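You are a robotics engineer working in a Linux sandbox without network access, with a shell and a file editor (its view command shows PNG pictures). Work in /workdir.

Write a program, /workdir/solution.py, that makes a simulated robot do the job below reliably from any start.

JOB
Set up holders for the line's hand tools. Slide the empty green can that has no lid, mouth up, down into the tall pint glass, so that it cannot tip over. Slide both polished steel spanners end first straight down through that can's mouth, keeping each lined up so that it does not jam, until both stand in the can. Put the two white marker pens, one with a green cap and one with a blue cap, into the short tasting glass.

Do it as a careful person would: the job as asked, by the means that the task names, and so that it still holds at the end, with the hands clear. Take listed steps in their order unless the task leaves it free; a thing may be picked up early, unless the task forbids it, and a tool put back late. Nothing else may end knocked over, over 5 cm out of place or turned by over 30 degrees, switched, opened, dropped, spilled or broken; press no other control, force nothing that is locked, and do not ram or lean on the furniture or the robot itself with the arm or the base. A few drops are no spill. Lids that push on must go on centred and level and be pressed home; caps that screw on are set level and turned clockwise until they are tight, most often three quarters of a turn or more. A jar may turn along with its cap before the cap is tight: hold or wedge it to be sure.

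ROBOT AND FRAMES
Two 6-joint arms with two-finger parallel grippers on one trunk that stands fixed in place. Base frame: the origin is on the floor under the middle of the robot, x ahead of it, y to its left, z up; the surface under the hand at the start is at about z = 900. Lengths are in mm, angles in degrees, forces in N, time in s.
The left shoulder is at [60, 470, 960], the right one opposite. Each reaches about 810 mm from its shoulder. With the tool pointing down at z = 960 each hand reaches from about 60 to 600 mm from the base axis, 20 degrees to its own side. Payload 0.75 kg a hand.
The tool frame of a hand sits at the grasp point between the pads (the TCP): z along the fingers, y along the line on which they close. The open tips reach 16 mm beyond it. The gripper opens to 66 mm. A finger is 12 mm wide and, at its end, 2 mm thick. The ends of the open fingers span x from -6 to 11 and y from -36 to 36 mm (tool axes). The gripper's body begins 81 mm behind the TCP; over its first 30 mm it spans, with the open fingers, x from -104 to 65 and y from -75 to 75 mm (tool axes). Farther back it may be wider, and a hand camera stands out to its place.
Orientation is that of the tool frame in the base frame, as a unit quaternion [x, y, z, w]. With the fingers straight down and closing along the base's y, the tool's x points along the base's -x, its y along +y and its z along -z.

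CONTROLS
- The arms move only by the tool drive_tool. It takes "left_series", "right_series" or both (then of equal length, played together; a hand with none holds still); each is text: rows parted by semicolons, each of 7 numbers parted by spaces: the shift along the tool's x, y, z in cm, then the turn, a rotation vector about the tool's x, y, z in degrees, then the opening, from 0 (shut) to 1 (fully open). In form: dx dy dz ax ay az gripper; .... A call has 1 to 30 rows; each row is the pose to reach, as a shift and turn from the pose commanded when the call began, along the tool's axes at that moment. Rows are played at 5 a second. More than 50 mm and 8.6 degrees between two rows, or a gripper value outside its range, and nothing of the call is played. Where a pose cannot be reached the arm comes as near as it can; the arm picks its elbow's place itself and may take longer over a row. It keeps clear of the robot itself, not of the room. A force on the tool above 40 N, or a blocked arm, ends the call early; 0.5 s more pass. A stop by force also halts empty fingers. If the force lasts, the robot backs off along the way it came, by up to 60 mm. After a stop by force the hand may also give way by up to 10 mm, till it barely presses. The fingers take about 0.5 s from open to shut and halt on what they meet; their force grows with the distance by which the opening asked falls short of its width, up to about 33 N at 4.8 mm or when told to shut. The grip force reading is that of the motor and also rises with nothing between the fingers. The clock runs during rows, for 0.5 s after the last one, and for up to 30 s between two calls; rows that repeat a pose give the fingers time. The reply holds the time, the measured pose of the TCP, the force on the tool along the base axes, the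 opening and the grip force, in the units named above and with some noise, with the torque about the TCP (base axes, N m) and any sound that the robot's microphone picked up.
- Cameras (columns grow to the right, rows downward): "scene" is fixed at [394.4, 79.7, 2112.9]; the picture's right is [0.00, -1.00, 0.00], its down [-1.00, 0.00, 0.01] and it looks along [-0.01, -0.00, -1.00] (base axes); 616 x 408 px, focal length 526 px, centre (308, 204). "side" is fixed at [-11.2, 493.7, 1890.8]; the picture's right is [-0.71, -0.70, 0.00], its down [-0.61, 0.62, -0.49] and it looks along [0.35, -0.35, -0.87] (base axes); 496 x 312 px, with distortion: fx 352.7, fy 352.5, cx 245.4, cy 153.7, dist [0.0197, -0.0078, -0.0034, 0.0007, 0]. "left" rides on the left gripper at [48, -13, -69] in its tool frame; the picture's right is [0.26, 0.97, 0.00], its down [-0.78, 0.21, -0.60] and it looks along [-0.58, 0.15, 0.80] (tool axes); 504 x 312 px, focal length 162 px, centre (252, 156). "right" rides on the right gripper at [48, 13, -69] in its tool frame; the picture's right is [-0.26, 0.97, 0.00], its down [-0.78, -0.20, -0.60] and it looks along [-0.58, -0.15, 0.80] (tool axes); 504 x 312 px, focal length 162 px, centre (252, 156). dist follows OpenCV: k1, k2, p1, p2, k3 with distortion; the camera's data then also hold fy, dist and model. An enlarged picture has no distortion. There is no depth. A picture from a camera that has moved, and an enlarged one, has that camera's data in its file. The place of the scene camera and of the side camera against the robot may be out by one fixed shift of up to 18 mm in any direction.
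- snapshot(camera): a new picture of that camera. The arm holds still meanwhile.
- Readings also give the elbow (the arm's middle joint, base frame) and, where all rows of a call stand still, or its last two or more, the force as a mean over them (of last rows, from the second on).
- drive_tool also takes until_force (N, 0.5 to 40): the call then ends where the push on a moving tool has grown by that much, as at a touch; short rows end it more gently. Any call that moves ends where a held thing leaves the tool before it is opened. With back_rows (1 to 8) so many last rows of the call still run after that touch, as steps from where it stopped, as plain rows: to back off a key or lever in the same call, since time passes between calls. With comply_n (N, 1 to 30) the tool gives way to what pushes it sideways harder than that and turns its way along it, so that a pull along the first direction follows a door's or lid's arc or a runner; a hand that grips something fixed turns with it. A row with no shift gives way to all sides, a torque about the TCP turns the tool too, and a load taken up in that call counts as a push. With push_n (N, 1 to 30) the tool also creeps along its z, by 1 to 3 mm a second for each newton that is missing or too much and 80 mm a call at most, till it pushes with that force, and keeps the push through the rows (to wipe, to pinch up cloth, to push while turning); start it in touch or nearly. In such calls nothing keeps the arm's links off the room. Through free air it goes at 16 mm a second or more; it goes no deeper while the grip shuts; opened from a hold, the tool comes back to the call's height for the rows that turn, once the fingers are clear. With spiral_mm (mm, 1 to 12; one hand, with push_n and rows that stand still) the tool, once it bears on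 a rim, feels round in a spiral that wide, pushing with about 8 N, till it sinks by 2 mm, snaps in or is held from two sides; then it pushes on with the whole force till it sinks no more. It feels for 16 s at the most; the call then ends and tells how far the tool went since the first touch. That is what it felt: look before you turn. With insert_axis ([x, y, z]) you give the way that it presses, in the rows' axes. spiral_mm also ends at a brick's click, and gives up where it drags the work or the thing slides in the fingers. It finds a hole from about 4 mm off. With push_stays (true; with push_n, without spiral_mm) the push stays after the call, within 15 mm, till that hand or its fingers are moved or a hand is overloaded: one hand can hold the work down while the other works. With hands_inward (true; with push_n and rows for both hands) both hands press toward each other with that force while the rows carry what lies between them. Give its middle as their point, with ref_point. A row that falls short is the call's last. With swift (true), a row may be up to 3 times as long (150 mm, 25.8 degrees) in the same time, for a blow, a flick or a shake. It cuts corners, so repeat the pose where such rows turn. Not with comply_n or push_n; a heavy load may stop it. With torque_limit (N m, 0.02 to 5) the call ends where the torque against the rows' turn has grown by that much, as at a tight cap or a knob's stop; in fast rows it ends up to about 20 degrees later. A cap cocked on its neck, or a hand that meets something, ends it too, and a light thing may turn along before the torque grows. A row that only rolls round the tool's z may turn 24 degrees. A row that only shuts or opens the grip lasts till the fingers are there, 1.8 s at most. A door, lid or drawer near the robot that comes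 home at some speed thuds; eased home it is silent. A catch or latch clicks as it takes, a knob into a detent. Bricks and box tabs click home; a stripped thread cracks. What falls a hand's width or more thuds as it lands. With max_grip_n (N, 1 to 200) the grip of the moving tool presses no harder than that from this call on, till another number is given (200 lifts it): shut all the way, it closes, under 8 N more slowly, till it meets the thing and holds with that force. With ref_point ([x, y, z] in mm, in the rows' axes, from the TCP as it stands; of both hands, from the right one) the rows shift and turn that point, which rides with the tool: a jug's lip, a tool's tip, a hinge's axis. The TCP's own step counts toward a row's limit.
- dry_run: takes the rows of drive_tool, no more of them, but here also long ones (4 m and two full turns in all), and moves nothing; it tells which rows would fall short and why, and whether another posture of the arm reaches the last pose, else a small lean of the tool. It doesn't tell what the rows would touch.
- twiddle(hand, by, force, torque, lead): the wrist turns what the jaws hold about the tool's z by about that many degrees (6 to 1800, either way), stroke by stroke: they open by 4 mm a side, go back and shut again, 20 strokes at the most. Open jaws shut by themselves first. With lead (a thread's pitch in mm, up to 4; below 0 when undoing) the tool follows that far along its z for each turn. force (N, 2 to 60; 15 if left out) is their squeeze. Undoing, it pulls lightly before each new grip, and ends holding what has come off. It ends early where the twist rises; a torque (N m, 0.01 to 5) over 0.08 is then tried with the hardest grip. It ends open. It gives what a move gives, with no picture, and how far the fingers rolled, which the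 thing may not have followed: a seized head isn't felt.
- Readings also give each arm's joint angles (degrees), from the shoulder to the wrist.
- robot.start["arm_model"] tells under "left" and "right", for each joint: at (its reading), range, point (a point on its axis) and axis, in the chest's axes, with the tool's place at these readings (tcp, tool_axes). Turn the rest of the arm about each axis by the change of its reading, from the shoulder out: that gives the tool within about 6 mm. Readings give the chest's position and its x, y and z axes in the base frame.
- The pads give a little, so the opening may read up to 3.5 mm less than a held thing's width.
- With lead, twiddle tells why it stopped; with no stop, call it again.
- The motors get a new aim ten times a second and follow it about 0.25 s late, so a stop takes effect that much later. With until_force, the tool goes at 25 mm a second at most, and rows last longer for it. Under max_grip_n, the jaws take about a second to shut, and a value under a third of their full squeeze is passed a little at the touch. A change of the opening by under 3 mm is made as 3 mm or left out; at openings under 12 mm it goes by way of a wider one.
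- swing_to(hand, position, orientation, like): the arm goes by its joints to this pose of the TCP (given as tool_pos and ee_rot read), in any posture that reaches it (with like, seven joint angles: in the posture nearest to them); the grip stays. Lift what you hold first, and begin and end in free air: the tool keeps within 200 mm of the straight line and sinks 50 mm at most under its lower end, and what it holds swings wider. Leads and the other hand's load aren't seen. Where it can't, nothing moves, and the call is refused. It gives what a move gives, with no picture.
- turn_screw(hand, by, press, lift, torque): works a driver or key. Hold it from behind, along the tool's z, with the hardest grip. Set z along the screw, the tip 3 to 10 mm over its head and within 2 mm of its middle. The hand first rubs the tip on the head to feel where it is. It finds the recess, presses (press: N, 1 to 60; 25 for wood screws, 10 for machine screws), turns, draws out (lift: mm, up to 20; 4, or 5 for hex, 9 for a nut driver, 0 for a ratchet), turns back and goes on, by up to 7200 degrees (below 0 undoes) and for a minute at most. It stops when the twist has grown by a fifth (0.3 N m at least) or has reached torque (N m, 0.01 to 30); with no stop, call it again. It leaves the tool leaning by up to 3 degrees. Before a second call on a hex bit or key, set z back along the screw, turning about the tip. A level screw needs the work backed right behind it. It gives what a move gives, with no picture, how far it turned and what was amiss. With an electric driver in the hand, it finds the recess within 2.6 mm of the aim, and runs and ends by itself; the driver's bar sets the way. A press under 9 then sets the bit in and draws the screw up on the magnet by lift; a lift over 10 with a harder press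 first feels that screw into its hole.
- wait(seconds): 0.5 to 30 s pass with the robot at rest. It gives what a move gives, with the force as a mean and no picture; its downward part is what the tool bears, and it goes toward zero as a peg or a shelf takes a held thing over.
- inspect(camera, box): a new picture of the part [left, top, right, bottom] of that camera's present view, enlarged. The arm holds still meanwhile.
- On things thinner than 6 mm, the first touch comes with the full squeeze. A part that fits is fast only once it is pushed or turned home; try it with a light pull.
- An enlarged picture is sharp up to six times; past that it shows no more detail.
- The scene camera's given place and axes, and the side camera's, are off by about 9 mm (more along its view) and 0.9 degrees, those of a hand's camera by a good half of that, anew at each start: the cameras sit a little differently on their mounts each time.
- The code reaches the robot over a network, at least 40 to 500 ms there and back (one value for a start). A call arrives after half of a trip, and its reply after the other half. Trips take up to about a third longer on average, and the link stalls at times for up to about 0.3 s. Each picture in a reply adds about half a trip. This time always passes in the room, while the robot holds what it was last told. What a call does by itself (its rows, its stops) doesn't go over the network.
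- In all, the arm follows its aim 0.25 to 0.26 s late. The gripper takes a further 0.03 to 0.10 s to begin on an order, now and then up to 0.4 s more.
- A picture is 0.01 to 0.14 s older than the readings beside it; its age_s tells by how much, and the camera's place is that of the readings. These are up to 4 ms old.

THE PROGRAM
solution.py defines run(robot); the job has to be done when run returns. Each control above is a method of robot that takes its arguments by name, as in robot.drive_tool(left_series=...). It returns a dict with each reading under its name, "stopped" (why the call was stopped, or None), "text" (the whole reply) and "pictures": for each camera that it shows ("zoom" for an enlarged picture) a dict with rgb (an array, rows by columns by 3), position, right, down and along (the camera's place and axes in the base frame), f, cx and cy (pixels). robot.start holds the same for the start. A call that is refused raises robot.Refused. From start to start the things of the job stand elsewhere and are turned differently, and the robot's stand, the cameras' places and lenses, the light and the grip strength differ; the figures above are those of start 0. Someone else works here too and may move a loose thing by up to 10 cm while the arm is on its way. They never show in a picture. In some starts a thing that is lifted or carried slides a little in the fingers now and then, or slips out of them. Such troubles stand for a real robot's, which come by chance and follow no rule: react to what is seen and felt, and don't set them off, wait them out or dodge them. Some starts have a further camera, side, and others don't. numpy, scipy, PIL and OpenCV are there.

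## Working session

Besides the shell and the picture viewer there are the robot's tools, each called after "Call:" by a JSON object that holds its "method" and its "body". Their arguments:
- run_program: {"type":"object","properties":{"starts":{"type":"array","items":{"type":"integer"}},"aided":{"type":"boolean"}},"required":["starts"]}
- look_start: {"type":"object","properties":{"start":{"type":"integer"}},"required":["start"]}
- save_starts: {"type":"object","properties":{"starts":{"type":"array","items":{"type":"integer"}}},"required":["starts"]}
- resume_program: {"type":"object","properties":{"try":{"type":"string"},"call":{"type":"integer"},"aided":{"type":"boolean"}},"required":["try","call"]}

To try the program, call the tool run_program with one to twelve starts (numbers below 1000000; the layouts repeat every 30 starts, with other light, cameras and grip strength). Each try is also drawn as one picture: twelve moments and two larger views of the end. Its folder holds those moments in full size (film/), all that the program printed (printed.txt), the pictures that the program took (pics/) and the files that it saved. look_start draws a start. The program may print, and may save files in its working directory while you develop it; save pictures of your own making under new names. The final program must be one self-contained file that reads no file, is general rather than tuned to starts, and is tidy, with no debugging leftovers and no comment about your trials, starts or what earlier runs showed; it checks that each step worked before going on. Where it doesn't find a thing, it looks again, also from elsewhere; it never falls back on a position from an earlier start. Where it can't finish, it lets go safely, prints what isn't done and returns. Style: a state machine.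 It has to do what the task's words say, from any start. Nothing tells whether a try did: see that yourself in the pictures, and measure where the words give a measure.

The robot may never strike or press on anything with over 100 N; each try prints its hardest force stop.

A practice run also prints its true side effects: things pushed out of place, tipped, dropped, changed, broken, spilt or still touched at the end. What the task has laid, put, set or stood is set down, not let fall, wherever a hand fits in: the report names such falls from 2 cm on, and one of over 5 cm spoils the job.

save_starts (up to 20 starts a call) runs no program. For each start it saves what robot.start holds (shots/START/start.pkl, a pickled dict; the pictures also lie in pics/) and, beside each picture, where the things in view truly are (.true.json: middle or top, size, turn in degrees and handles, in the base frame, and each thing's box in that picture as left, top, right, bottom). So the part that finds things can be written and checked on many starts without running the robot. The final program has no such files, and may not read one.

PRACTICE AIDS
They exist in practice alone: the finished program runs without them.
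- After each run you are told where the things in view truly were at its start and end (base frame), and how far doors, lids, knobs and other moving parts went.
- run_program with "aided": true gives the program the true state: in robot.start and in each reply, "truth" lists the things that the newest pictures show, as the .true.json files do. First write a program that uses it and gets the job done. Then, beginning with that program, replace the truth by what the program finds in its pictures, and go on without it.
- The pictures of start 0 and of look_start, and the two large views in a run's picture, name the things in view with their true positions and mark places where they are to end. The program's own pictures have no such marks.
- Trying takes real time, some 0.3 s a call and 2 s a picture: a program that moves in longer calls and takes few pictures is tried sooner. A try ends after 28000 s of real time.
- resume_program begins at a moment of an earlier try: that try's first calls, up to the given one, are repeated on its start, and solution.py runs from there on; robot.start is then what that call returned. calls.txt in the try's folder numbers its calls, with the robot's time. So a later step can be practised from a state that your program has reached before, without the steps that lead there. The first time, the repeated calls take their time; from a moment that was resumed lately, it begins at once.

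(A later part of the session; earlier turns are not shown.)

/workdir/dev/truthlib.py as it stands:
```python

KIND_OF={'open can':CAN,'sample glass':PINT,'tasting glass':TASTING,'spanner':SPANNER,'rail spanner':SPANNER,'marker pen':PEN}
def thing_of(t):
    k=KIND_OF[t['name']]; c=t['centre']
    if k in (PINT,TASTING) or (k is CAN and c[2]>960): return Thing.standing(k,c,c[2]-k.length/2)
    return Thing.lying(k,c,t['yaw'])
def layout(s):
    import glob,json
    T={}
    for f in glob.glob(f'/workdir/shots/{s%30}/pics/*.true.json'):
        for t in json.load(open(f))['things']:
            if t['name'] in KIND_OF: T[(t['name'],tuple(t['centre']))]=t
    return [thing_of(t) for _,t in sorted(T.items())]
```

```bash
cd /workdir && cat src/30_cameras.py; cat dev/harness.py 2>/dev/null; cat dev/build.sh; cat dev/rep.py; ls dev runs | head -80
```

```text
# ------------------------------------------------- cameras and calibration

WORK_LOW, WORK_HIGH = np.array([200.0, -490.0]), np.array([820.0, 520.0])
SCENE_SPREAD = np.array([12, 12, 15, 0.7, 0.7, 0.7])
CALIBRATION_POSTURES = np.array([[35, 10, 65, -5, 100, 10], [30, 25, 45, 25, 95, 30], [30, 15, 65, 35, 75, 145],
                                 [30, 0, 85, 35, 70, 135], [45, -8, 88, 0, 80, -75], [60, 15, 65, -10, 60, -145],
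                                 [60, 20, 60, -50, 105, -130], [50, 30, 40, -40, 110, -140]], float)
SEARCH_POSTURES = np.array([[30, 5, 52, 0, 105, 0], [5, -5, 55, 0, 95, 160], [40, 10, 45, 0, 85, 160]], float)
GRAIN_GRID = level_grid(WORK_LOW, WORK_HIGH, 1.5, TABLE)


def grain_map(view):
    """The speckle of the bench seen from above, evened out in contrast, and where it is usable."""
    detail = view.f / abs(view.eye[2] - TABLE) * 1.5
    rgb = cv2.GaussianBlur(view.rgb, (0, 0), max(0.3, 0.35 * detail))
    rgb = view.sample(rgb, GRAIN_GRID).astype(np.float32)
    grey = rgb @ np.float32([0.5, 0.35, 0.15])
    usable = ((grey > 80) & (rgb[..., 2] > rgb[..., 0] - 12)).astype(np.uint8)
    usable = cv2.erode(usable, np.ones((5, 5), np.uint8)).astype(np.float32)

    def mean(image, sigma):
        return cv2.GaussianBlur(image * usable, (0, 0), sigma) / (cv2.GaussianBlur(usable, (0, 0), sigma) + 1e-3)

    grain = (mean(grey, 1.0) - mean(grey, 4.0)) * usable
    return np.clip(grain / np.sqrt(mean(grain ** 2, 7.0) + 1.0), -2.5, 2.5), usable


def peak_offset(before, at, after):
    curve = before - 2 * at + after
    return 0.5 * (before - after) / curve if curve < 0 else 0.0


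def match_grain(reference, view, reach, half=20):
    """Patches of bench in a view: their pixels, and where they lie in the reference map.

    The speckle turns from light to dark near glare, so either sign of the correlation counts."""
    grain, usable = grain_map(view)
    padded = cv2.copyMakeBorder(reference, reach, reach, reach, reach, cv2.BORDER_CONSTANT, value=0)
    side = 2 * half + 1
    energy = cv2.boxFilter(padded ** 2, -1, (side, side), normalize=False) + 0.1 * side ** 2
    seen, known = [], []
    for i, j in itertools.product(range(half, grain.shape[0] - half, half), range(half, grain.shape[1] - half, half)):
        window = np.s_[i - half:i + half + 1, j - half:j + half + 1]
        patch = grain[window]
        if usable[window].mean() < 0.75 or patch.std() < 0.35:
            continue
        fit = cv2.matchTemplate(padded[i - half:i + half + 1 + 2 * reach, j - half:j + half + 1 + 2 * reach],
                                patch, cv2.TM_CCORR)
        fit = np.abs(fit) / np.sqrt((patch ** 2).sum() * energy[i:i + 2 * reach + 1, j:j + 2 * reach + 1])
        u, v = np.unravel_index(fit.argmax(), fit.shape)
        if fit[u, v] > 0.35 and min(u, v) > 0 and max(u, v) < 2 * reach:
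            shift = [u - reach + peak_offset(*fit[u - 1:u + 2, v]), v - reach + peak_offset(*fit[u, v - 1:v + 2]), 0]
            seen.append(GRAIN_GRID[i, j])
            known.append(GRAIN_GRID[i, j] + 1.5 * np.array(shift))
    return view.project(np.reshape(seen, (-1, 3))), np.reshape(known, (-1, 3))


def register(reference, view, reaches):
    """Lays a hand's picture on the reference map; gives the pixels and bench points that agree."""
    weight = np.diag([0.05] * 3 + [0.12] * 3)
    chance = np.random.default_rng(0)
    error = np.zeros(6)
    for reach in reaches:
        pixels, points = match_grain(reference, view.moved(view.frame @ nudge(error)), reach)
        if len(points) < 12:
            return pixels[:0], points[:0]

        def misfit(x):
            return (view.moved(view.frame @ nudge(x)).on_level(pixels, TABLE) - points)[:, :2]

        if reach > 10:
            now = misfit(error)
            slope = np.stack([(misfit(error + d) - now) / 0.01 for d in np.eye(6) * 0.01], -1)
            picks = [chance.choice(len(points), 3, replace=False) for _ in range(300)]
            steps = [np.linalg.lstsq(np.vstack([*slope[k], weight]), -np.append(now[k], weight @ error), rcond=None)[0]
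                     for k in picks]
            error = error + max(steps, key=lambda s: np.maximum(0, 36 - ((now + slope @ s) ** 2).sum(1)).sum())
        error = least_squares(lambda x: np.append(misfit(x), weight @ x), error, loss="cauchy", f_scale=1.5).x
    agree = np.linalg.norm(misfit(error), axis=1) < 3
    if agree.sum() < max(12, 0.6 * len(agree)):
        agree[:] = False
    return pixels[agree], points[agree]


class Cameras:
    """Takes pictures, and gives them the true poses of their cameras once it is calibrated."""

    def __init__(self, robot, arms):
        self.robot, self.arms = robot, arms
        self.lens = View.of(robot.start["pictures"]["scene"])
        self.errors = np.zeros(6)

    def scene_frame(self, errors=None):
        return self.lens.frame @ nudge(self.errors if errors is None else errors)

    def enlarge(self, camera, box):
        """A picture of a part of a camera's view. Enlarged pictures are free of distortion."""
        return View.of(self.robot.inspect(camera=camera, box=[round(float(x)) for x in box])["pictures"]["zoom"])

    def screened(self, view, owner, interest=None):
        """Adds the parts of the arms as screens, except those that lie well beyond the point of interest."""
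        parts = [part for arm in self.arms for part in arm_screens(arm)[:2 if arm is owner else None]]
        view.screens = [part for part in parts if interest is None or view.depth(part).min() < view.depth(interest) + 25]
        return view

    @staticmethod
    def box_around(lens, points, most):
        pixels = lens.project(points)
        low, high = np.clip(pixels.min(0), 0, lens.size), np.clip(pixels.max(0), 0, lens.size)
        half = lens.size / 2 * np.clip(((high - low) / lens.size).max(), 1 / most, 1)
        middle = np.clip((low + high) / 2, half, lens.size - half)
        return np.append(middle - half, middle + half)

    def close_up(self, points, arm=None):
        """A picture of some points, as large as they allow: from overhead, or by the camera of an arm."""
        if arm:
            view = self.enlarge(arm.name, self.box_around(arm.lens.moved(arm.eye_frame), points, 5))
            view = view.moved(arm.camera_frame(arm.q, view.frame))
        else:
            lens = self.lens.moved(self.scene_frame())
            view = self.enlarge("scene", self.box_around(lens, points, 5)).moved(lens.frame)
        return self.screened(view, arm, points.mean(0))

    def mosaic(self, camera, lens, times=3):
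        """All that a camera sees of the work area, blended from enlarged tiles that overlap a little."""
        size = tuple(int(x) for x in lens.size * times)
        total = np.zeros((*size[::-1], 4), np.float32)
        wanted = np.clip(lens.project(level_grid(WORK_LOW, WORK_HIGH, 20.0, TABLE + 60).reshape(-1, 3)), 0, lens.size)
        tile = lens.size / 2.8
        low = np.minimum(wanted.min(0), lens.size - tile)
        high = np.maximum(wanted.max(0), low + tile)
        for corner in itertools.product(*map(np.linspace, low, high - tile, np.ceil((high - low - 12) / (tile - 12)).astype(int))):
            if np.all((wanted > corner) & (wanted < corner + tile), axis=1).any():
                part = self.enlarge(camera, [*corner, *(corner + tile)])
                ramps = [np.minimum(np.arange(n) + 0.1, np.arange(n)[::-1] + 0.1).clip(0, 40) for n in part.rgb.shape[:2]]
                weighted = np.float32(np.dstack([part.rgb, np.ones(part.rgb.shape[:2])]) * np.outer(*ramps)[..., None])
                scale = lens.f * times / part.f
                shift = lens.centre * times - 0.5 - (part.centre - 0.5) * scale
                total += cv2.warpAffine(weighted, np.column_stack([np.eye(2) * scale, shift]), size, flags=cv2.INTER_CUBIC)
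        canvas = np.uint8(np.clip(total[..., :3] / np.maximum(total[..., 3:], 1e-3), 0, 255))
        return View(canvas, lens.frame, lens.f * times, lens.centre * times)

    def overview(self, arm=None):
        """The work area as the overhead camera sees it, or as the camera of an arm does."""
        if arm:
            return self.screened(self.mosaic(arm.name, arm.lens.moved(arm.eye_frame)), arm)
        return self.screened(self.mosaic("scene", self.lens.moved(self.scene_frame())), None)

    def glimpse(self, arm):
        """A whole picture of a hand's camera, with what it takes to place it once the arm is calibrated."""
        view = self.enlarge(arm.name, [0, 0, *arm.lens.size])
        return arm, arm.q, view

    def calibrate(self, overview, glimpses):
        """Fits the errors of joints and camera mounts, so that the hands see the bench as the overview does.

        Gives the glimpses that agree with the fit."""
        reference = grain_map(overview)[0]
        spread = np.concatenate([SCENE_SPREAD] + [ERROR_SPREAD] * len(self.arms))
        x = np.concatenate([self.errors] + [arm.errors for arm in self.arms])

        def frame(x, glimpse):
            arm, q, raw = glimpse
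            return arm.camera_frame(q, raw.frame, x[6:].reshape(len(self.arms), -1)[self.arms.index(arm)])

        def misfits(x):
            scene = overview.moved(self.scene_frame(x[:6]))
            return [glimpse[2].moved(frame(x, glimpse)).project(scene.on_level(overhead, TABLE)) - pixels
                    for glimpse, pixels, overhead in matches]

        for reaches in ((36, 7, 3), (14, 4)):
            matches = []
            for glimpse in glimpses:
                guess = overview.frame @ inverse(self.scene_frame(x[:6])) @ frame(x, glimpse)
                pixels, points = register(reference, glimpse[2].moved(guess), reaches)
                if len(points):
                    matches.append((glimpse, pixels, overview.project(points)))
            if not matches:
                return []
            x = least_squares(lambda x: np.append(np.concatenate(misfits(x)), x / spread), x,
                              x_scale=spread, loss="soft_l1", f_scale=0.7, max_nfev=15).x
        self.errors = x[:6]
        for arm, errors in zip(self.arms, x[6:].reshape(len(self.arms), -1)):
            arm.errors = errors
        return [match[0] for match, misfit in zip(matches, misfits(x)) if np.median(np.linalg.norm(misfit, axis=1)) < 1.2]




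# ---- development harness
import pickle,time,traceback
np.set_printoptions(precision=1,suppress=True,linewidth=200)
SHOTS=[]; LOG=[]; MORE=dict(log=LOG); NOW=dict(state='')
class Spy:
    def __init__(s,robot):
        s.r=robot; s.start=robot.start; s.Refused=robot.Refused; s.truth=robot.start.get('truth'); s.last=robot.start; s.n=0
    def __getattr__(s,name):
        def call(**k):
            r=getattr(s.r,name)(**k); s.n+=1
            if r.get('truth'): s.truth=r['truth']
            if 'clock' in r: s.last=r
            if r.get('stopped'): note('STOP',name,r['stopped'])
            for line in r.get('text','').split('\n'):
                if 'sound' in line or 'heard' in line: note('SOUND',line[:120])
            return r
        return call
def note(*a): LOG.append(f"{NOW['robot'].n:4d} {NOW['robot'].last['clock']:6.1f} "+' '.join(str(x) for x in a))
def start_key(robot): return tuple(round(float(x),1) for x in robot.start['pictures']['scene']['position'])
def shot_of(view):
    for i,s in enumerate(SHOTS):
        if s['id'] is view.rgb: return i
    d={k:v for k,v in view.__dict__.items()}; d['rgb']=cv2.imencode('.png',view.rgb)[1]
    SHOTS.append(dict(label=NOW['state'],view=d,id=view.rgb,truth=NOW['robot'].truth,n=NOW['robot'].n,drawn=[])); return len(SHOTS)-1
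def true_near(thing):
    ts=[t for t in NOW['robot'].truth or [] if KIND_OF.get(t['name']) is thing.kind]
    t=min(ts,key=lambda t:np.linalg.norm(t['centre']-thing.centre),default=None)
    return '' if t is None else f"true-est {t['centre']-thing.centre} tilt {t.get('tilt')}"
CALLS=[]; MORE['calls']=CALLS
def watch(name,vi):
    f=globals()[name]
    def g(*a,**k):
        r=f(*a,**k); views=a[vi] if isinstance(a[vi],list) else [a[vi]]; ids=[shot_of(v) for v in views]
        res=[t for t in (r if isinstance(r,list) else [r]) if t is not None]
        pack=lambda t:(t.kind.name,t.frame)
        hiding=a[2] if len(a)>2 and name=="sight" else ()
        for i in ids: SHOTS[i]['drawn']+= [pack(t) for t in res]
        CALLS.append(dict(name=name,ids=ids,thing=pack(a[0]) if isinstance(a[0],Thing) else None,res=[pack(t) for t in res],hiding=[pack(t) for t in hiding],arg=a[1] if name=='sight_held' else a[3] if name=='sight' and len(a)>3 else None,state=NOW['state']))
        if NOW['state']!='SURVEY' or not res:
          note('  ',name,ids,*[f"{t.kind.name[:3]} m{[round(float(Look(v,hiding).match(t)[0]),2) for v in views]}"+(f" d{t.centre-a[0].centre} a{angle_between(t.axis,a[0].axis):.0f}" if name[:5]=='sight' else f" top{t.top-a[0].end()}" if name[-3:]=='_in' else '')+' '+true_near(t) for t in res] or ['NONE '+(a[0].kind.name if isinstance(a[0],Thing) else '')])
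        return r
    globals()[name]=g
watch('sight',1); watch('sight_held',2); watch('pens_in',1)
_gl=glints_in
def glints_in(can,view):
    r=_gl(can,view); note('   glints_in',len(r)); return r
_search=Bench.search
_confirm=Bench.confirm
def _c(self,thing,*a):
    r=_confirm(self,thing,*a)
    if r and r in self.inside(CAN): note('   nested',true_near(r),'lean',round(angle_between(r.axis,UP),1))
    return r
Bench.confirm=_c
def _s(self,view,kinds):
    _search(self,view,kinds); i=shot_of(view); SHOTS[i]['drawn']=[(t.kind.name,t.frame) for t in self.things]; L=Look(view)
    note('   search',i,[(t.kind.name[:3],round(float(likeness(L,t)),2)) for t in self.free],'missing',[k.name for k in self.missing()])
Bench.search=_s
_glide=Arm.glide
def _g(self,*a,**k):
    _glide(self,*a,**k)
    if NOW['state']=='INSERT': NOW.setdefault('lags',[]).append(round(float(self.miss(NOW['job'].hold.foot)[2])))
Arm.glide=_g
_print=print
def print(*a): _print(*a); note('PRINT',*a)
def run(robot):
    robot=NOW['robot']=Spy(robot); job=NOW['job']=Job(robot); state=State.CALIBRATE; MORE['truth0']=robot.truth; t0=time.time()
    e=KNOWN_CAL.get(start_key(robot))
    if e:
        job.cameras.errors=np.array(e[0]); job.calibrated=True; state=State.SURVEY
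        for a,x in zip(job.arms,e[1:]): a.errors=np.array(x)
    try:
        while state is not State.DONE:
            NOW['state']=state.name; old=state
            state=HOOK(job,state) if 'HOOK' in globals() else job.step(state)
            if old is State.CALIBRATE: MORE.update(err=[job.cameras.errors]+[a.errors for a in job.arms],key=start_key(robot))
            a=job.worker; x=''
            if old is State.CHOOSE and job.pick: x=f"{job.thing.kind.name} {a.name} top {job.pick.hold.top} pitch {180-angle_between(job.pick.hold.up,UP):.0f} cost {job.pick.cost:.1f}"
            if old in (State.APPROACH,State.GRASP): x=f"miss {a.miss(TIP)} op {a.opening}"
            if old is State.INSERT: x=f"lags {NOW.pop('lags',[])} op {a.opening} miss {a.miss()}"
            note(old.name,x)
    except Exception:
        _print(traceback.format_exc()[-900:]); note(traceback.format_exc())
    finally:
        MORE['truth1']=robot.truth; _print(f"clock {robot.last['clock']:.0f} real {time.time()-t0:.0f}")
        for s in SHOTS: s.pop('id')
        pickle.dump(dict(shots=SHOTS,**MORE),open('log.pkl','wb')); open('log.txt','w').write('\n'.join(LOG)+'\n')
#!/bin/bash
# development build: program + logging harness (+ experiment hooks)
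cd /workdir; cat src/*.py dev/cal.py dev/truthlib.py dev/harness.py "$@" > solution.py; python3 -m pyflakes solution.py 2>/dev/null; python3 -c "import solution"
"""rep.py RUNGLOB : anomalies in the logs"""
import sys,glob,re,numpy as np
def vec(s): return np.array([float(x) for x in s.split()])
for f in sorted(glob.glob(f'/workdir/runs/{sys.argv[1]}/log.txt')):
    L=open(f).read().split('\n'); out=[]
    G=[vec(m.group(1)) for l in L if ' sight ' in l for m in [re.search(r'true-est \[([^\]]*)\]',l)] if m]
    g=np.median(G,0) if G else np.zeros(3); na=0
    for l in L:
        bad=any(k in l for k in ('PRINT','STOP','SOUND','Traceback','Error','SEARCH')) and 'PRINT done' not in l
        if 'NONE' in l and not (re.search(r'sight \[\d+\] NONE (pint|spanner|pen)',l) and l.split()[0] in [x.split()[0] for x in L if 'SURVEY' in x]): bad=True
        m=re.search(r'true-est \[([^\]]*)\]',l)
        if m and '_in' not in l and np.linalg.norm(vec(m.group(1))-g)>float(sys.argv[2] if len(sys.argv)>2 else 6.5): bad=True
        m=re.search(r' d\[([^\]]*)\]',l)
        if m and np.linalg.norm(vec(m.group(1)))>7.5: bad=True
        m=re.search(r'lags \[([^\]]*)\]',l)
        if m and m.group(1) and min(map(int,m.group(1).split(',')))<-6: bad=True
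        if bad: out.append(re.sub(r'\s+',' ',l)[:170])
    print(f.split('/')[-2],'gauge',np.round(g,1),'aligns',sum('sight_held' in l for l in L),'picks',sum('CHOOSE ' in l and 'cost' in l for l in L),'|',open(f.replace('log.txt','printed.txt')).read().strip().split('\n')[-2:])
    for l in out: print('   ',l)
dev:
ba.py
base0.py
build.sh
cal.py
caltest.py
draw.py
dyn.py
findtest.py
fitbox.py
harness.py
heldtest.py
lag.py
load.py
mk.sh
mkcal.py
mont.py
ortho.py
ov.py
plantest.py
rep.py
rest.py
shots.py
show.py
spot.py
sub.py
summ.py
tex.py
truthlib.py

runs:
003_start0
004_start0
005_start0
005_start1
005_start2
006_start0
006_start6
007_start0
008_start0
009_start0
010_start0
010_start8
011_start6
012_start6
013_start6
014_start6
015_start6
016_start6
017_start6
018_start0
018_start6
019_start1
019_start3
019_start8
020_start3
021_start3
022_start3
023_start2
023_start4
023_start5
023_start7
024_start10
024_start11
024_start12
024_start13
024_start14
024_start15
024_start16
024_start17
024_start21
024_start25
024_start8
024_start9
```

```bash
cd /workdir; cat dev/shots.py dev/sub.py dev/load.py dev/rest.py; sed -n 1,400p runs/024_start21/log.txt | cut -c1-190 | sed 's/  */ /g' | head -150
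```

```text
import sys; sys.path.insert(0,'/workdir/dev')
from load import *
load(globals(),pat='[0-6]*.py',extra=['/workdir/dev/truthlib.py','/workdir/dev/draw.py'])
# shots.py RUNGLOB ids(comma) cols scale [raw]
(n,d),=logs(sys.argv[1]); ims=[]; ids=[int(x) for x in sys.argv[2].split(',')]
for i in ids:
    s=d['shots'][i]; v=mkview(globals(),s['view']); im=v.rgb
    if len(sys.argv)<6: im=tint(Look(v),draw(v,[Thing(KINDS[k],f) for k,f in s['drawn']]))
    f=616/im.shape[1] if im.shape[1]>700 and len(ids)>2 else 1
    ims.append(cv2.resize(im,None,fx=f,fy=f,interpolation=cv2.INTER_AREA))
show(ims,int(sys.argv[3]),[f"{i} {d['shots'][i]['label']}" for i in ids],float(sys.argv[4]))
def sub(p,*pairs):
    p='/workdir/src/'+[f for f in __import__('os').listdir('/workdir/src') if f.startswith(str(p))][0]
    s=open(p).read()
    for a,b in pairs:
        assert s.count(a)==1,(p,a,s.count(a))
        s=s.replace(a,b)
    open(p,'w').write(s)
import pickle,sys,glob,os,re
def load(g,pat='[0-3]*.py',extra=()):
    for f in sorted(glob.glob('/workdir/src/'+pat))+list(extra): exec(compile(open(f).read(),f,'exec'),g)
    g['np'].set_printoptions(precision=2,suppress=True,linewidth=200)
class Rb:
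    class Refused(Exception): pass
    def __init__(s,k): s.start=pickle.load(open(f'/workdir/shots/{k%30}/start.pkl','rb'))
def mkview(g,d):
    v=g['View'].__new__(g['View']); v.__dict__.update(d)
    if v.rgb.ndim<3: v.rgb=g['cv2'].imdecode(v.rgb,1)
    return v
def logs(pat):
    for f in sorted(glob.glob(f'/workdir/runs/{pat}/log.pkl')):
        yield f.split('/')[-2],pickle.load(open(f,'rb'))
"""where spanners come to rest: head and foot in the frame (away from the worker, to its left)"""
import sys; sys.path.insert(0,'/workdir/dev')
from heldtest import *
ims=[];lab=[]
for n,d in logs(sys.argv[1]):
    ch=[l for l in d['log'] if 'CHOOSE spanner' in l]
    for c in d['calls']:
        if c['state']=='VERIFY' and c['name']=='sight' and c['res'] and c['res'][0][0]=='can':
            can=Thing(CAN,c['res'][0][1]); s=d['shots'][c['ids'][0]]; view=mkview(globals(),s['view'])
            sp=[t for t in s['truth'] if KIND_OF.get(t['name']) is SPANNER and t['centre'][2]>1000]
            if len(sp)!=1: continue
            l=[l for l in ch if int(l.split()[0])<s['n']][-1]; side=1 if 'left' in l else -1
            tc=np.array([t['centre'] for t in s['truth'] if t['name']=='open can'][0]); g=glints_in(can,view)
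            if len(g)<20: print(n,'no glints'); continue
            R=turn(UP,bearing(can.centre-[60,470*side,0])); est=spanner_in(can,g)
            centre=np.array(sp[0]['centre'])-tc+can.centre; head=est.top-10*est.axis; foot=centre+(centre-head)*87/77
            print(n,' '.join(l.split()[4:9]),'head',((head-can.end())@R)[:2].round(),'foot',((foot-can.foot)@R)[:2].round(),'z',sp[0]['centre'][2],'glints',len(g))
            grid=can.end()+(level_grid([-40,-40],[40,40],0.5,0)*[-1,-1,1])@R.T
            ims.append(view.sample(view.rgb,grid)); lab.append(n[9:])
show(ims,9,lab,1.0)
 58 94.3 CALIBRATE 
 64 94.3 sight [0] NONE pint glass
 64 94.3 search 0 [('can', 0.35), ('pin', 0.56), ('tas', 0.73), ('pen', 0.64), ('pen', 0.48), ('spa', 0.6), ('spa', 0.48)] missing []
 64 94.3 SURVEY 
 64 94.3 CHOOSE can left top 1 pitch 90 cost 0.7
 67 116.4 sight [1] can m[0.36] d[0.3 0.1 0. ] a0 true-est [ 1.9 -0.5 0. ] tilt 0
 74 126.4 sight [2] can m[0.4] d[ 0.3 -0.1 0. ] a0 true-est [ 1.6 -0.3 0. ] tilt 0
 76 131.8 APPROACH miss [ 0.6 -0.2 0.5] op 66.1
 78 137.4 GRASP miss [-0.7 -1. 0.7] op 58.3
 82 149.3 CARRY 
 86 150.8 sight_held [3, 4, 5] can m[0.35, 0.3, 0.52] d[-1.1 0.2 -0.2] a1 true-est [ 1.8 -0.7 -0.5] tilt 1
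 86 150.8 sight [3, 4] pin m[0.46, 0.55] d[-0.3 -0.5 0.6] a0 true-est [ 2.3 -0. -0.6] tilt 0
 95 160.1 sight_held [6, 7, 8] can m[0.37, 0.32, 0.49] d[-0.5 0.1 0.5] a1 true-est [ 1.3 -0.4 -0.7] tilt 1
 95 160.1 sight [6, 7] pin m[0.53, 0.56] d[-0. 0.4 -0.4] a0 true-est [ 2.4 -0.4 -0.2] tilt 0
 101 165.8 sight_held [9, 10, 11] can m[0.36, 0.31, 0.46] d[-0.7 0.2 -0.7] a0 true-est [ 1.6 -0.3 0.5] tilt 1
 101 165.8 sight [9, 10] pin m[0.54, 0.4] d[ 0.4 -0. -0.2] a0 true-est [ 2. -0.4 0.1] tilt 0
 101 165.8 ALIGN 
 113 186.7 INSERT lags [-3, -1, -1, -3, 0, -1, -2, -2, -1, -2, -1, -1] op 58.3 miss [-0.9 -0.3 -1.5]
 116 193.1 RELEASE 
 120 199.7 sight [12, 13] can m[0.28, 0.35] d[-0.9 -0.6 -1.1] a0 true-est [1.9 0.3 0.2] tilt 1
 120 199.7 nested true-est [ 1.4 -0.1 0.2] tilt 1 lean 0.4
 120 199.7 VERIFY 
 128 205.7 nested true-est [1.6 0.1 0.2] tilt 1 lean 0.6
 128 205.7 search 14 [('tas', 0.73), ('pen', 0.64), ('pen', 0.48), ('spa', 0.6), ('spa', 0.48), ('pin', 0.53), ('can', 0.3)] missing []
 128 205.7 SURVEY 
 128 205.7 CHOOSE spanner left top -1 pitch 90 cost 0.0
 131 219.1 sight [15] spa m[0.38] d[ 0.6 -0.6 0. ] a1 true-est [ 0.8 -0.5 -0.5] tilt 1
 136 225.5 sight [16] spa m[0.38] d[-0.4 -0.2 0. ] a1 true-est [ 1.2 -0.3 -0.5] tilt 1
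 140 232.4 APPROACH miss [-1.1 -1.4 -2.3] op 40.0
 142 237.6 STOP drive_tool stopped in row 9 (left hand): the held thing left the tool; the commanded pose is now the measured one
 142 237.6 PRINT grasp: the left arm was stopped: stopped in row 9 (left hand): the held thing left the tool; the commanded pose is now the measured one
 142 237.6 GRASP miss [-1.2 -0.5 4.6] op 0.0
 147 243.0 RECOVER 
 155 248.4 nested true-est [1.6 0.1 0.2] tilt 1 lean 0.6
 155 248.4 search 17 [('tas', 0.73), ('pen', 0.64), ('pen', 0.48), ('spa', 0.48), ('pin', 0.53), ('can', 0.3), ('spa', 0.6)] missing []
 155 248.4 SURVEY 
 155 248.4 CHOOSE spanner left top -1 pitch 90 cost 0.0
 158 263.9 sight [18] spa m[0.38] d[0.1 0.1 0. ] a1 true-est [ 1.3 -1.7 -0.5] tilt 1
 164 271.7 sight [19] spa m[0.42] d[ 0.4 -1. 0. ] a1 true-est [ 1. -0.7 -0.5] tilt 1
 166 275.9 APPROACH miss [-0.3 0.7 -2.3] op 40.0
 168 280.9 STOP drive_tool stopped in row 9 (left hand): the held thing left the tool; the commanded pose is now the measured one
 168 280.9 PRINT grasp: the left arm was stopped: stopped in row 9 (left hand): the held thing left the tool; the commanded pose is now the measured one
 168 280.9 GRASP miss [ 0.9 -0.9 6.8] op 0.0
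 173 286.4 RECOVER 
 181 291.9 nested true-est [1.6 0.1 0.2] tilt 1 lean 0.6
 181 291.9 search 20 [('tas', 0.73), ('pen', 0.64), ('pen', 0.48), ('spa', 0.48), ('pin', 0.53), ('can', 0.29), ('spa', 0.61)] missing []
 181 291.9 SURVEY 
 181 291.9 CHOOSE spanner left top -1 pitch 90 cost 0.1
 184 306.8 sight [21] spa m[0.39] d[-0.1 0.2 0. ] a1 true-est [ 1.8 -1.7 -0.5] tilt 1
 188 311.7 sight [22] NONE spanner
 189 311.7 sight [23] NONE spanner
 189 311.7 PRINT approach: the spanner is no longer where it was
 189 311.7 APPROACH miss [ 0. 0.2 -0.8] op 40.0
 192 316.7 RECOVER 
 200 322.1 sight [24] NONE spanner
 200 322.1 nested true-est [1.6 0.1 0.2] tilt 1 lean 0.6
 200 322.1 search 24 [('tas', 0.73), ('pen', 0.64), ('pen', 0.48), ('spa', 0.48), ('pin', 0.53), ('can', 0.29), ('spa', 0.6)] missing []
 200 322.1 SURVEY 
 200 322.1 CHOOSE spanner left top -1 pitch 90 cost 0.0
 203 337.2 sight [25] spa m[0.41] d[ 0.4 -0.9 0. ] a0 true-est [ 1. 0.5 -0.5] tilt 1
 207 342.2 sight [26] spa m[0.38] d[-0.3 -0.1 0. ] a0 true-est [ 1.3 0.6 -0.5] tilt 1
 209 345.9 APPROACH miss [-0.4 0.3 -2.6] op 40.0
 211 351.1 GRASP miss [ 1. -1.2 3. ] op 18.0
 216 365.9 CARRY 
 220 367.6 sight_held [27, 28, 29] spa m[0.49, 0.01, 0.26] d[-2.2 0.8 0.1] a0 true-est [ 4. -1.8 -5.1] tilt 95
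 220 367.6 sight [27, 28] can m[0.36, 0.23] d[ 1.2 3.2 -1.8] a0 true-est [ 0.4 -3.1 2. ] tilt 1
 220 367.6 nested true-est [ 1. -1.4 2. ] tilt 1 lean 0.9
 225 371.2 sight_held [30, 31, 32] spa m[0.47, 0.14, 0.26] d[-2.3 0.8 -0.6] a1 true-est [ 3.7 -1.2 -5.1] tilt 96
 225 371.2 sight [30, 31] can m[0.41, 0.19] d[ 2.2 5.5 -2.3] a0 true-est [-1.2 -6.9 4.3] tilt 1
 225 371.2 nested true-est [-0.1 -4.1 4.2] tilt 1 lean 3.1
 232 377.9 sight_held [33, 34, 35] spa m[0.43, 0.19, 0.28] d[-2.2 0.3 -1.4] a1 true-est [ 4. -1.1 -4. ] tilt 96
 232 377.9 sight [33, 34] can m[0.49, 0.33] d[-2.7 -5. 3.2] a0 true-est [2.6 0.9 0.9] tilt 1
 232 377.9 nested true-est [ 1.3 -1.7 1. ] tilt 1 lean 1.1
 238 383.1 sight_held [36, 37, 38] spa m[0.48, 0.13, 0.26] d[-2.4 0.7 0.5] a0 true-est [ 3.8 -2. -6.1] tilt 96
 238 383.1 sight [36, 37] can m[0.42, 0.21] d[ 2.5 3.9 -2.5] a0 true-est [-1.2 -5.6 3.5] tilt 1
 238 383.1 nested true-est [ 0. -3.6 3.4] tilt 1 lean 2.7
 246 391.1 sight_held [39, 40, 41] spa m[0.42, 0.23, 0.3] d[-2.3 0.2 0.3] a1 true-est [ 3.8 -1.1 -5.8] tilt 96
 246 391.1 sight [39, 40] can m[0.46, 0.24] d[ 0.2 1.9 -0.6] a0 true-est [-0.2 -5.5 4. ] tilt 1
 246 391.1 nested true-est [-0.1 -4.5 3.9] tilt 1 lean 3.4
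 251 394.6 sight_held [42, 43, 44] spa m[0.42, 0.18, 0.28] d[-1.9 0.4 -1.8] a1 true-est [ 3.4 -1.6 -3.9] tilt 96
 251 394.6 sight [42, 43] can m[0.46, 0.26] d[-4.3 -8.4 4.3] a0 true-est [ 4.3 3.9 -0.4] tilt 1
 251 394.6 nested true-est [ 2.1 -0.4 -0.3] tilt 1 lean 0.9
 260 404.6 sight_held [45, 46, 47] spa m[0.5, 0.09, 0.26] d[-2.1 1.1 -0. ] a1 true-est [ 3.2 -1.5 -6. ] tilt 96
 260 404.6 sight [45, 46] can m[0.37, 0.21] d[ 2. 2.4 -2.1] a0 true-est [ 0.1 -2.8 1.9] tilt 1
 260 404.6 nested true-est [ 1.1 -1.6 1.9] tilt 1 lean 1.0
 262 408.4 PRINT spanner: it does not come into line
 263 409.8 ALIGN 
 270 429.7 CARRY 
 274 431.2 sight_held [48, 49, 50] spa m[0.28, 0.18, 0.38] d[ 1.4 0.4 -2.1] a2 true-est [-0. -0.8 -3.7] tilt 96
 274 431.2 sight [48, 49] can m[0.41, 0.22] d[-3.9 -3.9 3.1] a0 true-est [ 4.9 2.3 -1.2] tilt 1
 274 431.2 nested true-est [ 3. 0.3 -1.2] tilt 1 lean 1.6
 281 437.7 sight_held [51, 52, 53] NONE spanner
 281 437.7 PRINT spanner: it is not seen in the fingers
 282 439.5 ALIGN 
 288 458.6 CARRY 
 292 460.1 sight_held [54, 55, 56] spa m[0.5, 0.14, 0.26] d[-2. 0.2 -1.8] a1 true-est [ 3.7 -1.4 -3.9] tilt 96
 292 460.1 sight [54, 55] can m[0.36, 0.24] d[ 3.2 0.2 -1.8] a0 true-est [-0.2 0.1 0.6] tilt 1
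 292 460.1 nested true-est [1.4 0.2 0.6] tilt 1 lean 0.5
 300 468.1 sight_held [57, 58, 59] spa m[0.5, 0.26, 0.18] d[-1.6 1.3 2. ] a1 true-est [ 2.6 -1.7 -7.8] tilt 96
 300 468.1 sight [57, 58] can m[0.4, 0.24] d[ 0.2 0.3 -0.7] a0 true-est [ 1.2 -0.1 1.3] tilt 1
 300 468.1 nested true-est [1.3 0.1 1.3] tilt 1 lean 0.4
 308 476.5 sight_held [60, 61, 62] spa m[0.55, 0.24, 0.26] d[-1.4 1.2 1.8] a1 true-est [ 2.8 -2. -7.3] tilt 94
 308 476.5 sight [60, 61] can m[0.37, 0.26] d[0. 0.3 1. ] a0 true-est [ 1.3 -0.3 0.4] tilt 1
 308 476.5 nested true-est [ 1.3 -0.1 0.4] tilt 1 lean 0.3
 308 476.5 ALIGN 
 323 505.0 INSERT lags [-1, 1, 0, 2, -1, 1, 2, 1, 1, 0, -1, 0, 1, 0, -3] op 18.0 miss [ 0.7 0.1 -2.7]
 326 510.8 RELEASE 
 330 517.4 sight [63, 64] can m[0.3, 0.35] d[ 0.5 -0.4 -0.9] a0 true-est [1.8 0.3 1.3] tilt 1
 330 517.4 nested true-est [2. 0.1 1.3] tilt 1 lean 0.3
 330 517.4 glints_in 497
 330 517.4 VERIFY 
 338 523.1 nested true-est [2. 0.4 1.3] tilt 1 lean 0.5
 338 523.1 search 65 [('tas', 0.73), ('pen', 0.64), ('pen', 0.48), ('spa', 0.48), ('pin', 0.5), ('can', 0.24)] missing []
 338 523.1 SURVEY 
 338 523.1 CHOOSE spanner left top 1 pitch 90 cost 0.0
 341 537.7 sight [66] spa m[0.56] d[0.5 0.1 0. ] a0 true-est [ 0.5 0.3 -0.5] tilt 1
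 346 544.2 sight [67] spa m[0.52] d[ 0. -0.7 0. ] a0 true-est [ 0.4 1. -0.5] tilt 1
 350 551.0 APPROACH miss [-1. 0.8 -2.6] op 50.2
 352 556.2 GRASP miss [0.3 0.2 3.8] op 28.7
 357 573.5 CARRY 
 361 575.0 sight_held [68, 69, 70] spa m[0.37, 0.19, 0.4] d[-2.4 -1.9 12.6] a3 true-est [ 3.8 -2.5 -11.6] tilt 100
 361 575.0 sight [68, 69] can m[0.32, 0.21] d[-0.2 0.6 2.3] a0 true-est [ 2.2 -0.3 -1. ] tilt 1
 361 575.0 nested true-est [ 2.1 0.1 -1. ] tilt 1 lean 0.3
 361 575.0 PRINT spanner: it takes another posture
 361 575.0 ALIGN 
 367 594.9 CARRY 
 371 596.3 sight_held [71, 72, 73] spa m[0.54, 0.11, 0.33] d[-7.2 -2.4 1.6] a6 true-est [ 3.9 -0.4 -1.3] tilt 90
 371 596.3 sight [71, 72] can m[0.22, 0.25] d[-0.6 -0.7 1.8] a0 true-est [ 2.7 0.8 -2.8] tilt 1
 371 596.3 nested true-est [ 2.4 0.4 -2.8] tilt 1 lean 0.6
 371 596.3 PRINT spanner: it takes another posture
 371 596.3 ALIGN 
 378 617.7 CARRY 
 382 619.2 sight_held [74, 75, 76] spa m[0.49, 0.13, 0.35] d[-5.1 0.5 0.6] a5 true-est [ 1.7 0.9 -1.5] tilt 100
 382 619.2 sight [74, 75] can m[0.29, 0.24] d[ 0.4 0.1 -2.1] a0 true-est [ 2. 0.3 -0.8] tilt 1
 382 619.2 nested true-est [ 2.2 0.4 -0.8] tilt 1 lean 0.5
 391 628.1 sight_held [77, 78, 79] spa m[0.49, 0.09, 0.43] d[-5.4 0.7 2.8] a6 true-est [ 2. 0.2 -3.9] tilt 99
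 391 628.1 sight [77, 78] can m[0.29, 0.25] d[ 0.2 -0. -0.8] a0 true-est [2. 0.4 0. ] tilt 1
 391 628.1 nested true-est [2.1 0.4 0. ] tilt 1 lean 0.5
 399 637.0 sight_held [80, 81, 82] spa m[0.42, 0.16, 0.4] d[-6.2 0.5 2.6] a7 true-est [ 2.4 0.6 -2.6] tilt 97
 399 637.0 sight [80, 81] can m[0.29, 0.3] d[-0.1 -0.4 0.2] a0 true-est [ 2.2 0.7 -0.2] tilt 1
 399 637.0 nested true-est [ 2.2 0.6 -0.2] tilt 1 lean 0.7
 399 637.0 ALIGN 
 408 653.9 PRINT spanner: it met something on its way down
 410 659.6 INSERT lags [-6, -6, -8, -9, -9, -8, -7, -7, -10, 2, -2] op 28.7 miss [ 0.9 -0.6 -2.2]
 414 661.1 sight_held [83, 84, 85] spa m[0.5, 0.19, 0.44] d[-6.8 2.3 2.6] a7 true-est [ 2.4 -0.2 -3.9] tilt 98
 414 661.1 sight [83, 84] can m[0.31, 0.27] d[0.4 0.4 0.1] a0 true-est [ 1.7 -0.9 -0.3] tilt 1
 414 661.1 nested true-est [ 1.9 -0.6 -0.3] tilt 1 lean 0.5
 414 661.1 PRINT spanner: it takes another posture
 414 661.1 ALIGN 
 421 686.3 CARRY 
```

```bash
cd /workdir && sed -n 151,400p runs/024_start21/log.txt | cut -c1-190 | sed 's/  */ /g' | head -90; python3 dev/shots.py 024_start21 30,31,32,42,43,44 3 1.0
```

```text
 425 687.8 sight_held [86, 87, 88] spa m[0.62, 0.02, 0.44] d[-12.9 -4.4 4.5] a8 true-est [ 3.8 0.5 -1.6] tilt 93
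 425 687.8 sight [86, 87] can m[0.37, 0.19] d[-2.1 0. 1.1] a0 true-est [ 4. -0.7 -1.4] tilt 1
 425 687.8 nested true-est [ 3. -0.7 -1.5] tilt 1 lean 0.9
 433 695.7 sight_held [89, 90, 91] spa m[0.61, 0.11, 0.4] d[-12.5 -3.9 3.7] a9 true-est [ 3.4 -0.3 -1.4] tilt 95
 433 695.7 sight [89, 90] can m[0.39, 0.23] d[-0.1 0.1 0.1] a0 true-est [ 3.1 -0.8 -1.6] tilt 1
 433 695.7 nested true-est [ 3.1 -0.7 -1.6] tilt 1 lean 0.9
 438 700.5 sight_held [92, 93, 94] spa m[0.59, 0.05, 0.25] d[-13. -1.5 2.5] a9 true-est [ 3.7 -0.2 0.3] tilt 95
 438 700.5 sight [92, 93] can m[0.37, 0.21] d[ 1.5 3.5 -0.5] a0 true-est [ 1.6 -4.2 -1. ] tilt 1
 438 700.5 nested true-est [ 2.3 -2.5 -1. ] tilt 1 lean 0.9
 438 700.5 PRINT spanner: it takes another posture
 439 703.4 ALIGN 
 445 721.3 CARRY 
 449 722.9 sight_held [95, 96, 97] spa m[0.55, 0.12, 0.3] d[-12.5 -4.3 4.9] a12 true-est [ 3.5 0.9 -2. ] tilt 95
 449 722.9 sight [95, 96] can m[0.3, 0.23] d[ 1.9 -0.2 -2.3] a0 true-est [ 0.4 -2.2 1.2] tilt 1
 449 722.9 nested true-est [ 1.4 -2.3 1.2] tilt 1 lean 0.9
 455 728.3 sight_held [98, 99, 100] spa m[0.57, -0.04, 0.33] d[-12.1 -4.1 2.9] a8 true-est [ 3.7 0.4 -0.4] tilt 96
 455 728.3 sight [98, 99] can m[0.32, 0.18] d[0.4 0.1 0.5] a0 true-est [ 1. -2.5 0.8] tilt 1
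 455 728.3 nested true-est [ 1.2 -2.4 0.8] tilt 1 lean 1.0
 462 735.9 sight_held [101, 102, 103] spa m[0.53, 0.08, 0.34] d[-11.9 -1.2 4.5] a8 true-est [ 2.6 -0.2 -1.7] tilt 94
 462 735.9 sight [101, 102] can m[0.3, 0.24] d[-1.3 -1.2 -0.3] a0 true-est [ 2.5 -1.2 1. ] tilt 1
 462 735.9 nested true-est [ 1.8 -1.8 1. ] tilt 1 lean 0.4
 468 742.0 sight_held [104, 105, 106] spa m[0.57, 0.12, 0.42] d[-12.2 -4.3 4.5] a11 true-est [ 3.7 0.7 -1. ] tilt 94
 468 742.0 sight [104, 105] can m[0.27, 0.35] d[-0.6 -1.5 0.9] a0 true-est [ 2.5 -0.3 0.1] tilt 1
 468 742.0 nested true-est [ 2.1 -1. 0.1] tilt 1 lean 0.2
 477 752.3 sight_held [107, 108, 109] spa m[0.57, 0.08, 0.33] d[-13.3 -2.6 3.2] a10 true-est [ 3.4 1.1 -0.4] tilt 96
 477 752.3 sight [107, 108] can m[0.25, 0.41] d[ 0.3 -0.4 -1.4] a0 true-est [ 1.8 -0.7 1.5] tilt 1
 477 752.3 nested true-est [ 2. -0.9 1.5] tilt 1 lean 0.3
 484 759.9 sight_held [110, 111, 112] spa m[0.52, 0.09, 0.34] d[-12.8 -1.9 5.2] a9 true-est [ 3.2 0.1 -1.9] tilt 95
 484 759.9 sight [110, 111] can m[0.31, 0.21] d[ 1.7 2.9 -0.2] a0 true-est [ 0.3 -3.8 1.8] tilt 1
 484 759.9 nested true-est [ 1.1 -2.3 1.8] tilt 1 lean 1.0
 484 759.9 PRINT spanner: it takes another posture
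 485 762.8 ALIGN 
 494 787.8 SET_DOWN 
 502 792.8 nested true-est [ 1.8 -0.7 1.7] tilt 1 lean 0.4
 502 792.8 search 113 [('tas', 0.73), ('pen', 0.64), ('pen', 0.48), ('pin', 0.47), ('spa', 0.49), ('can', 0.23)] missing []
 502 792.8 SURVEY 
 502 792.8 CHOOSE spanner left top 1 pitch 90 cost 0.0
 505 808.0 sight [114] spa m[0.56] d[0.8 0.2 0. ] a0 true-est [ 0.6 0.1 -0.5] tilt 1
 513 818.5 sight [115] spa m[0.52] d[-0.2 -0.8 0. ] a0 true-est [ 0.8 0.9 -0.5] tilt 1
 517 825.2 APPROACH miss [-1.3 0.5 -2.7] op 50.2
 519 830.4 GRASP miss [0.6 0.1 2.2] op 28.7
 524 847.8 CARRY 
 528 849.3 sight_held [116, 117, 118] spa m[0.44, 0.16, 0.41] d[0.7 0.1 6.9] a1 true-est [ 2.6 -0.4 -5.5] tilt 99
 528 849.3 sight [116, 117] can m[0.33, 0.24] d[-0.2 0.5 2.1] a0 true-est [ 1.9 -1.2 -0.4] tilt 1
 528 849.3 nested true-est [ 1.8 -0.9 -0.4] tilt 1 lean 0.3
 538 861.1 sight_held [119, 120, 121] spa m[0.39, 0.11, 0.36] d[ 1.1 -0.4 2.4] a1 true-est [ 2.1 -0.5 -1.3] tilt 97
 538 861.1 sight [119, 120] can m[0.34, 0.3] d[-0. -0.2 0.6] a0 true-est [ 1.9 -0.7 -1. ] tilt 1
 538 861.1 nested true-est [ 1.9 -0.8 -1. ] tilt 1 lean 0.4
 538 861.1 PRINT spanner: it takes another posture
 539 863.8 ALIGN 
 546 884.1 CARRY 
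 550 885.6 sight_held [122, 123, 124] spa m[0.56, 0.06, 0.29] d[-3.7 -2.6 -1.7] a4 true-est [ 3.8 -0.4 -0.2] tilt 94
 550 885.6 sight [122, 123] can m[0.21, 0.25] d[-0.3 -0.8 -0.1] a0 true-est [ 2.2 -0. -0.8] tilt 1
 550 885.6 nested true-est [ 2. -0.4 -0.9] tilt 1 lean 0.7
 550 885.6 PRINT spanner: it takes another posture
 550 885.6 ALIGN 
 557 906.9 CARRY 
 561 908.3 sight_held [125, 126, 127] spa m[0.53, 0.19, 0.29] d[-2.3 -1.5 0.7] a3 true-est [ 1.9 0.6 -3.8] tilt 99
 561 908.3 sight [125, 126] can m[0.31, 0.28] d[ 0.6 0.3 -0.7] a0 true-est [ 1.4 -0.8 -0.1] tilt 1
 561 908.3 nested true-est [ 1.7 -0.6 -0.1] tilt 1 lean 0.5
 570 917.4 sight_held [128, 129, 130] spa m[0.52, 0.17, 0.41] d[-2.7 -1.1 1.4] a4 true-est [ 2.1 -0.1 -3.8] tilt 99
 570 917.4 sight [128, 129] can m[0.31, 0.26] d[-0.3 -0.3 0.7] a0 true-est [ 2. -0.4 -0.8] tilt 1
 570 917.4 nested true-est [ 1.9 -0.5 -0.8] tilt 1 lean 0.6
 576 923.5 sight_held [131, 132, 133] spa m[0.46, 0.15, 0.38] d[-2.3 -1.2 -0.8] a4 true-est [ 2. 0.8 -2. ] tilt 97
 576 923.5 sight [131, 132] can m[0.31, 0.36] d[-0.1 -0.2 0. ] a0 true-est [ 1.9 -0.3 -0.8] tilt 1
 576 923.5 nested true-est [ 1.9 -0.4 -0.8] tilt 1 lean 0.7
 576 923.5 ALIGN 
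 591 950.9 INSERT lags [-3, -5, -7, -4, -6, -6, -6, -8, -4, -5, -4, -7, -8, -9, -8] op 28.7 miss [ 1.3 -0.3 -7.8]
 594 957.9 RELEASE 
 598 964.3 sight [134, 135] can m[0.27, 0.31] d[ 0.8 -0.5 -0.4] a0 true-est [ 1.1 0.1 -0.4] tilt 1
 598 964.3 nested true-est [ 1.5 -0.1 -0.4] tilt 1 lean 0.8
 598 964.3 glints_in 867
 598 964.3 VERIFY 
 606 971.0 nested true-est [ 1.7 -0.1 -0.4] tilt 1 lean 0.9
 606 971.0 search 136 [('tas', 0.73), ('pen', 0.64), ('pen', 0.48), ('pin', 0.49), ('can', 0.22)] missing []
 606 971.0 SURVEY 
 606 971.0 CHOOSE pen right top 1 pitch 90 cost 0.0
 609 981.6 sight [137] pen m[0.54] d[-0. 0.2 0. ] a0 true-est [ 0.2 -2.6 0. ] tilt 0
 615 989.5 sight [138] pen m[0.49] d[ 0.1 -0.1 0. ] a0 true-est [ 0.1 -2.5 0. ] tilt 0
 619 996.2 APPROACH miss [-0.5 0.3 -0.5] op 38.0
 621 1001.8 GRASP miss [-1.4 -0.8 -0.3] op 15.9
 626 1021.8 CARRY 
 630 1023.4 sight_held [139, 140, 141] pen m[0.54, 0.69, 0.56] d[-2.9 -2.4 -1.5] a1 true-est [ 1.3 -2.7 2.1] tilt 92
 630 1023.4 sight [139, 140] tas m[0.59, 0.72] d[-0.1 -0.1 -0.1] a0 true-est [ 2.2 -1.7 0.1] tilt 0
 639 1033.0 sight_held [142, 143, 144] pen m[0.6, 0.61, 0.46] d[-5.1 -3.3 -1.7] a1 true-est [ 1.8 -2.2 2.3] tilt 88
 639 1033.0 sight [142, 143] tas m[0.58, 0.72] d[ 0.1 0.1 -0.2] a0 true-est [ 2.1 -1.8 0.3] tilt 0
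 644 1036.4 sight_held [145, 146, 147] pen m[0.61, 0.63, 0.52] d[-5.2 -3.3 -1. ] a1 true-est [ 1.6 -2.1 1.3] tilt 89
 644 1036.4 sight [145, 146] tas m[0.59, 0.72] d[ 0. -0.1 -0.2] a0 true-est [ 2.1 -1.6 0.5] tilt 0
 649 1040.5 sight_held [148, 149, 150] pen m[0.62, 0.61, 0.58] d[-5. -3.3 -1.1] a1 true-est [ 1.8 -2.4 1.9] tilt 90
 649 1040.5 sight [148, 149] tas m[0.61, 0.71] d[-0. -0. 0.] a0 true-est [ 2.1 -1.6 0.4] tilt 0
```

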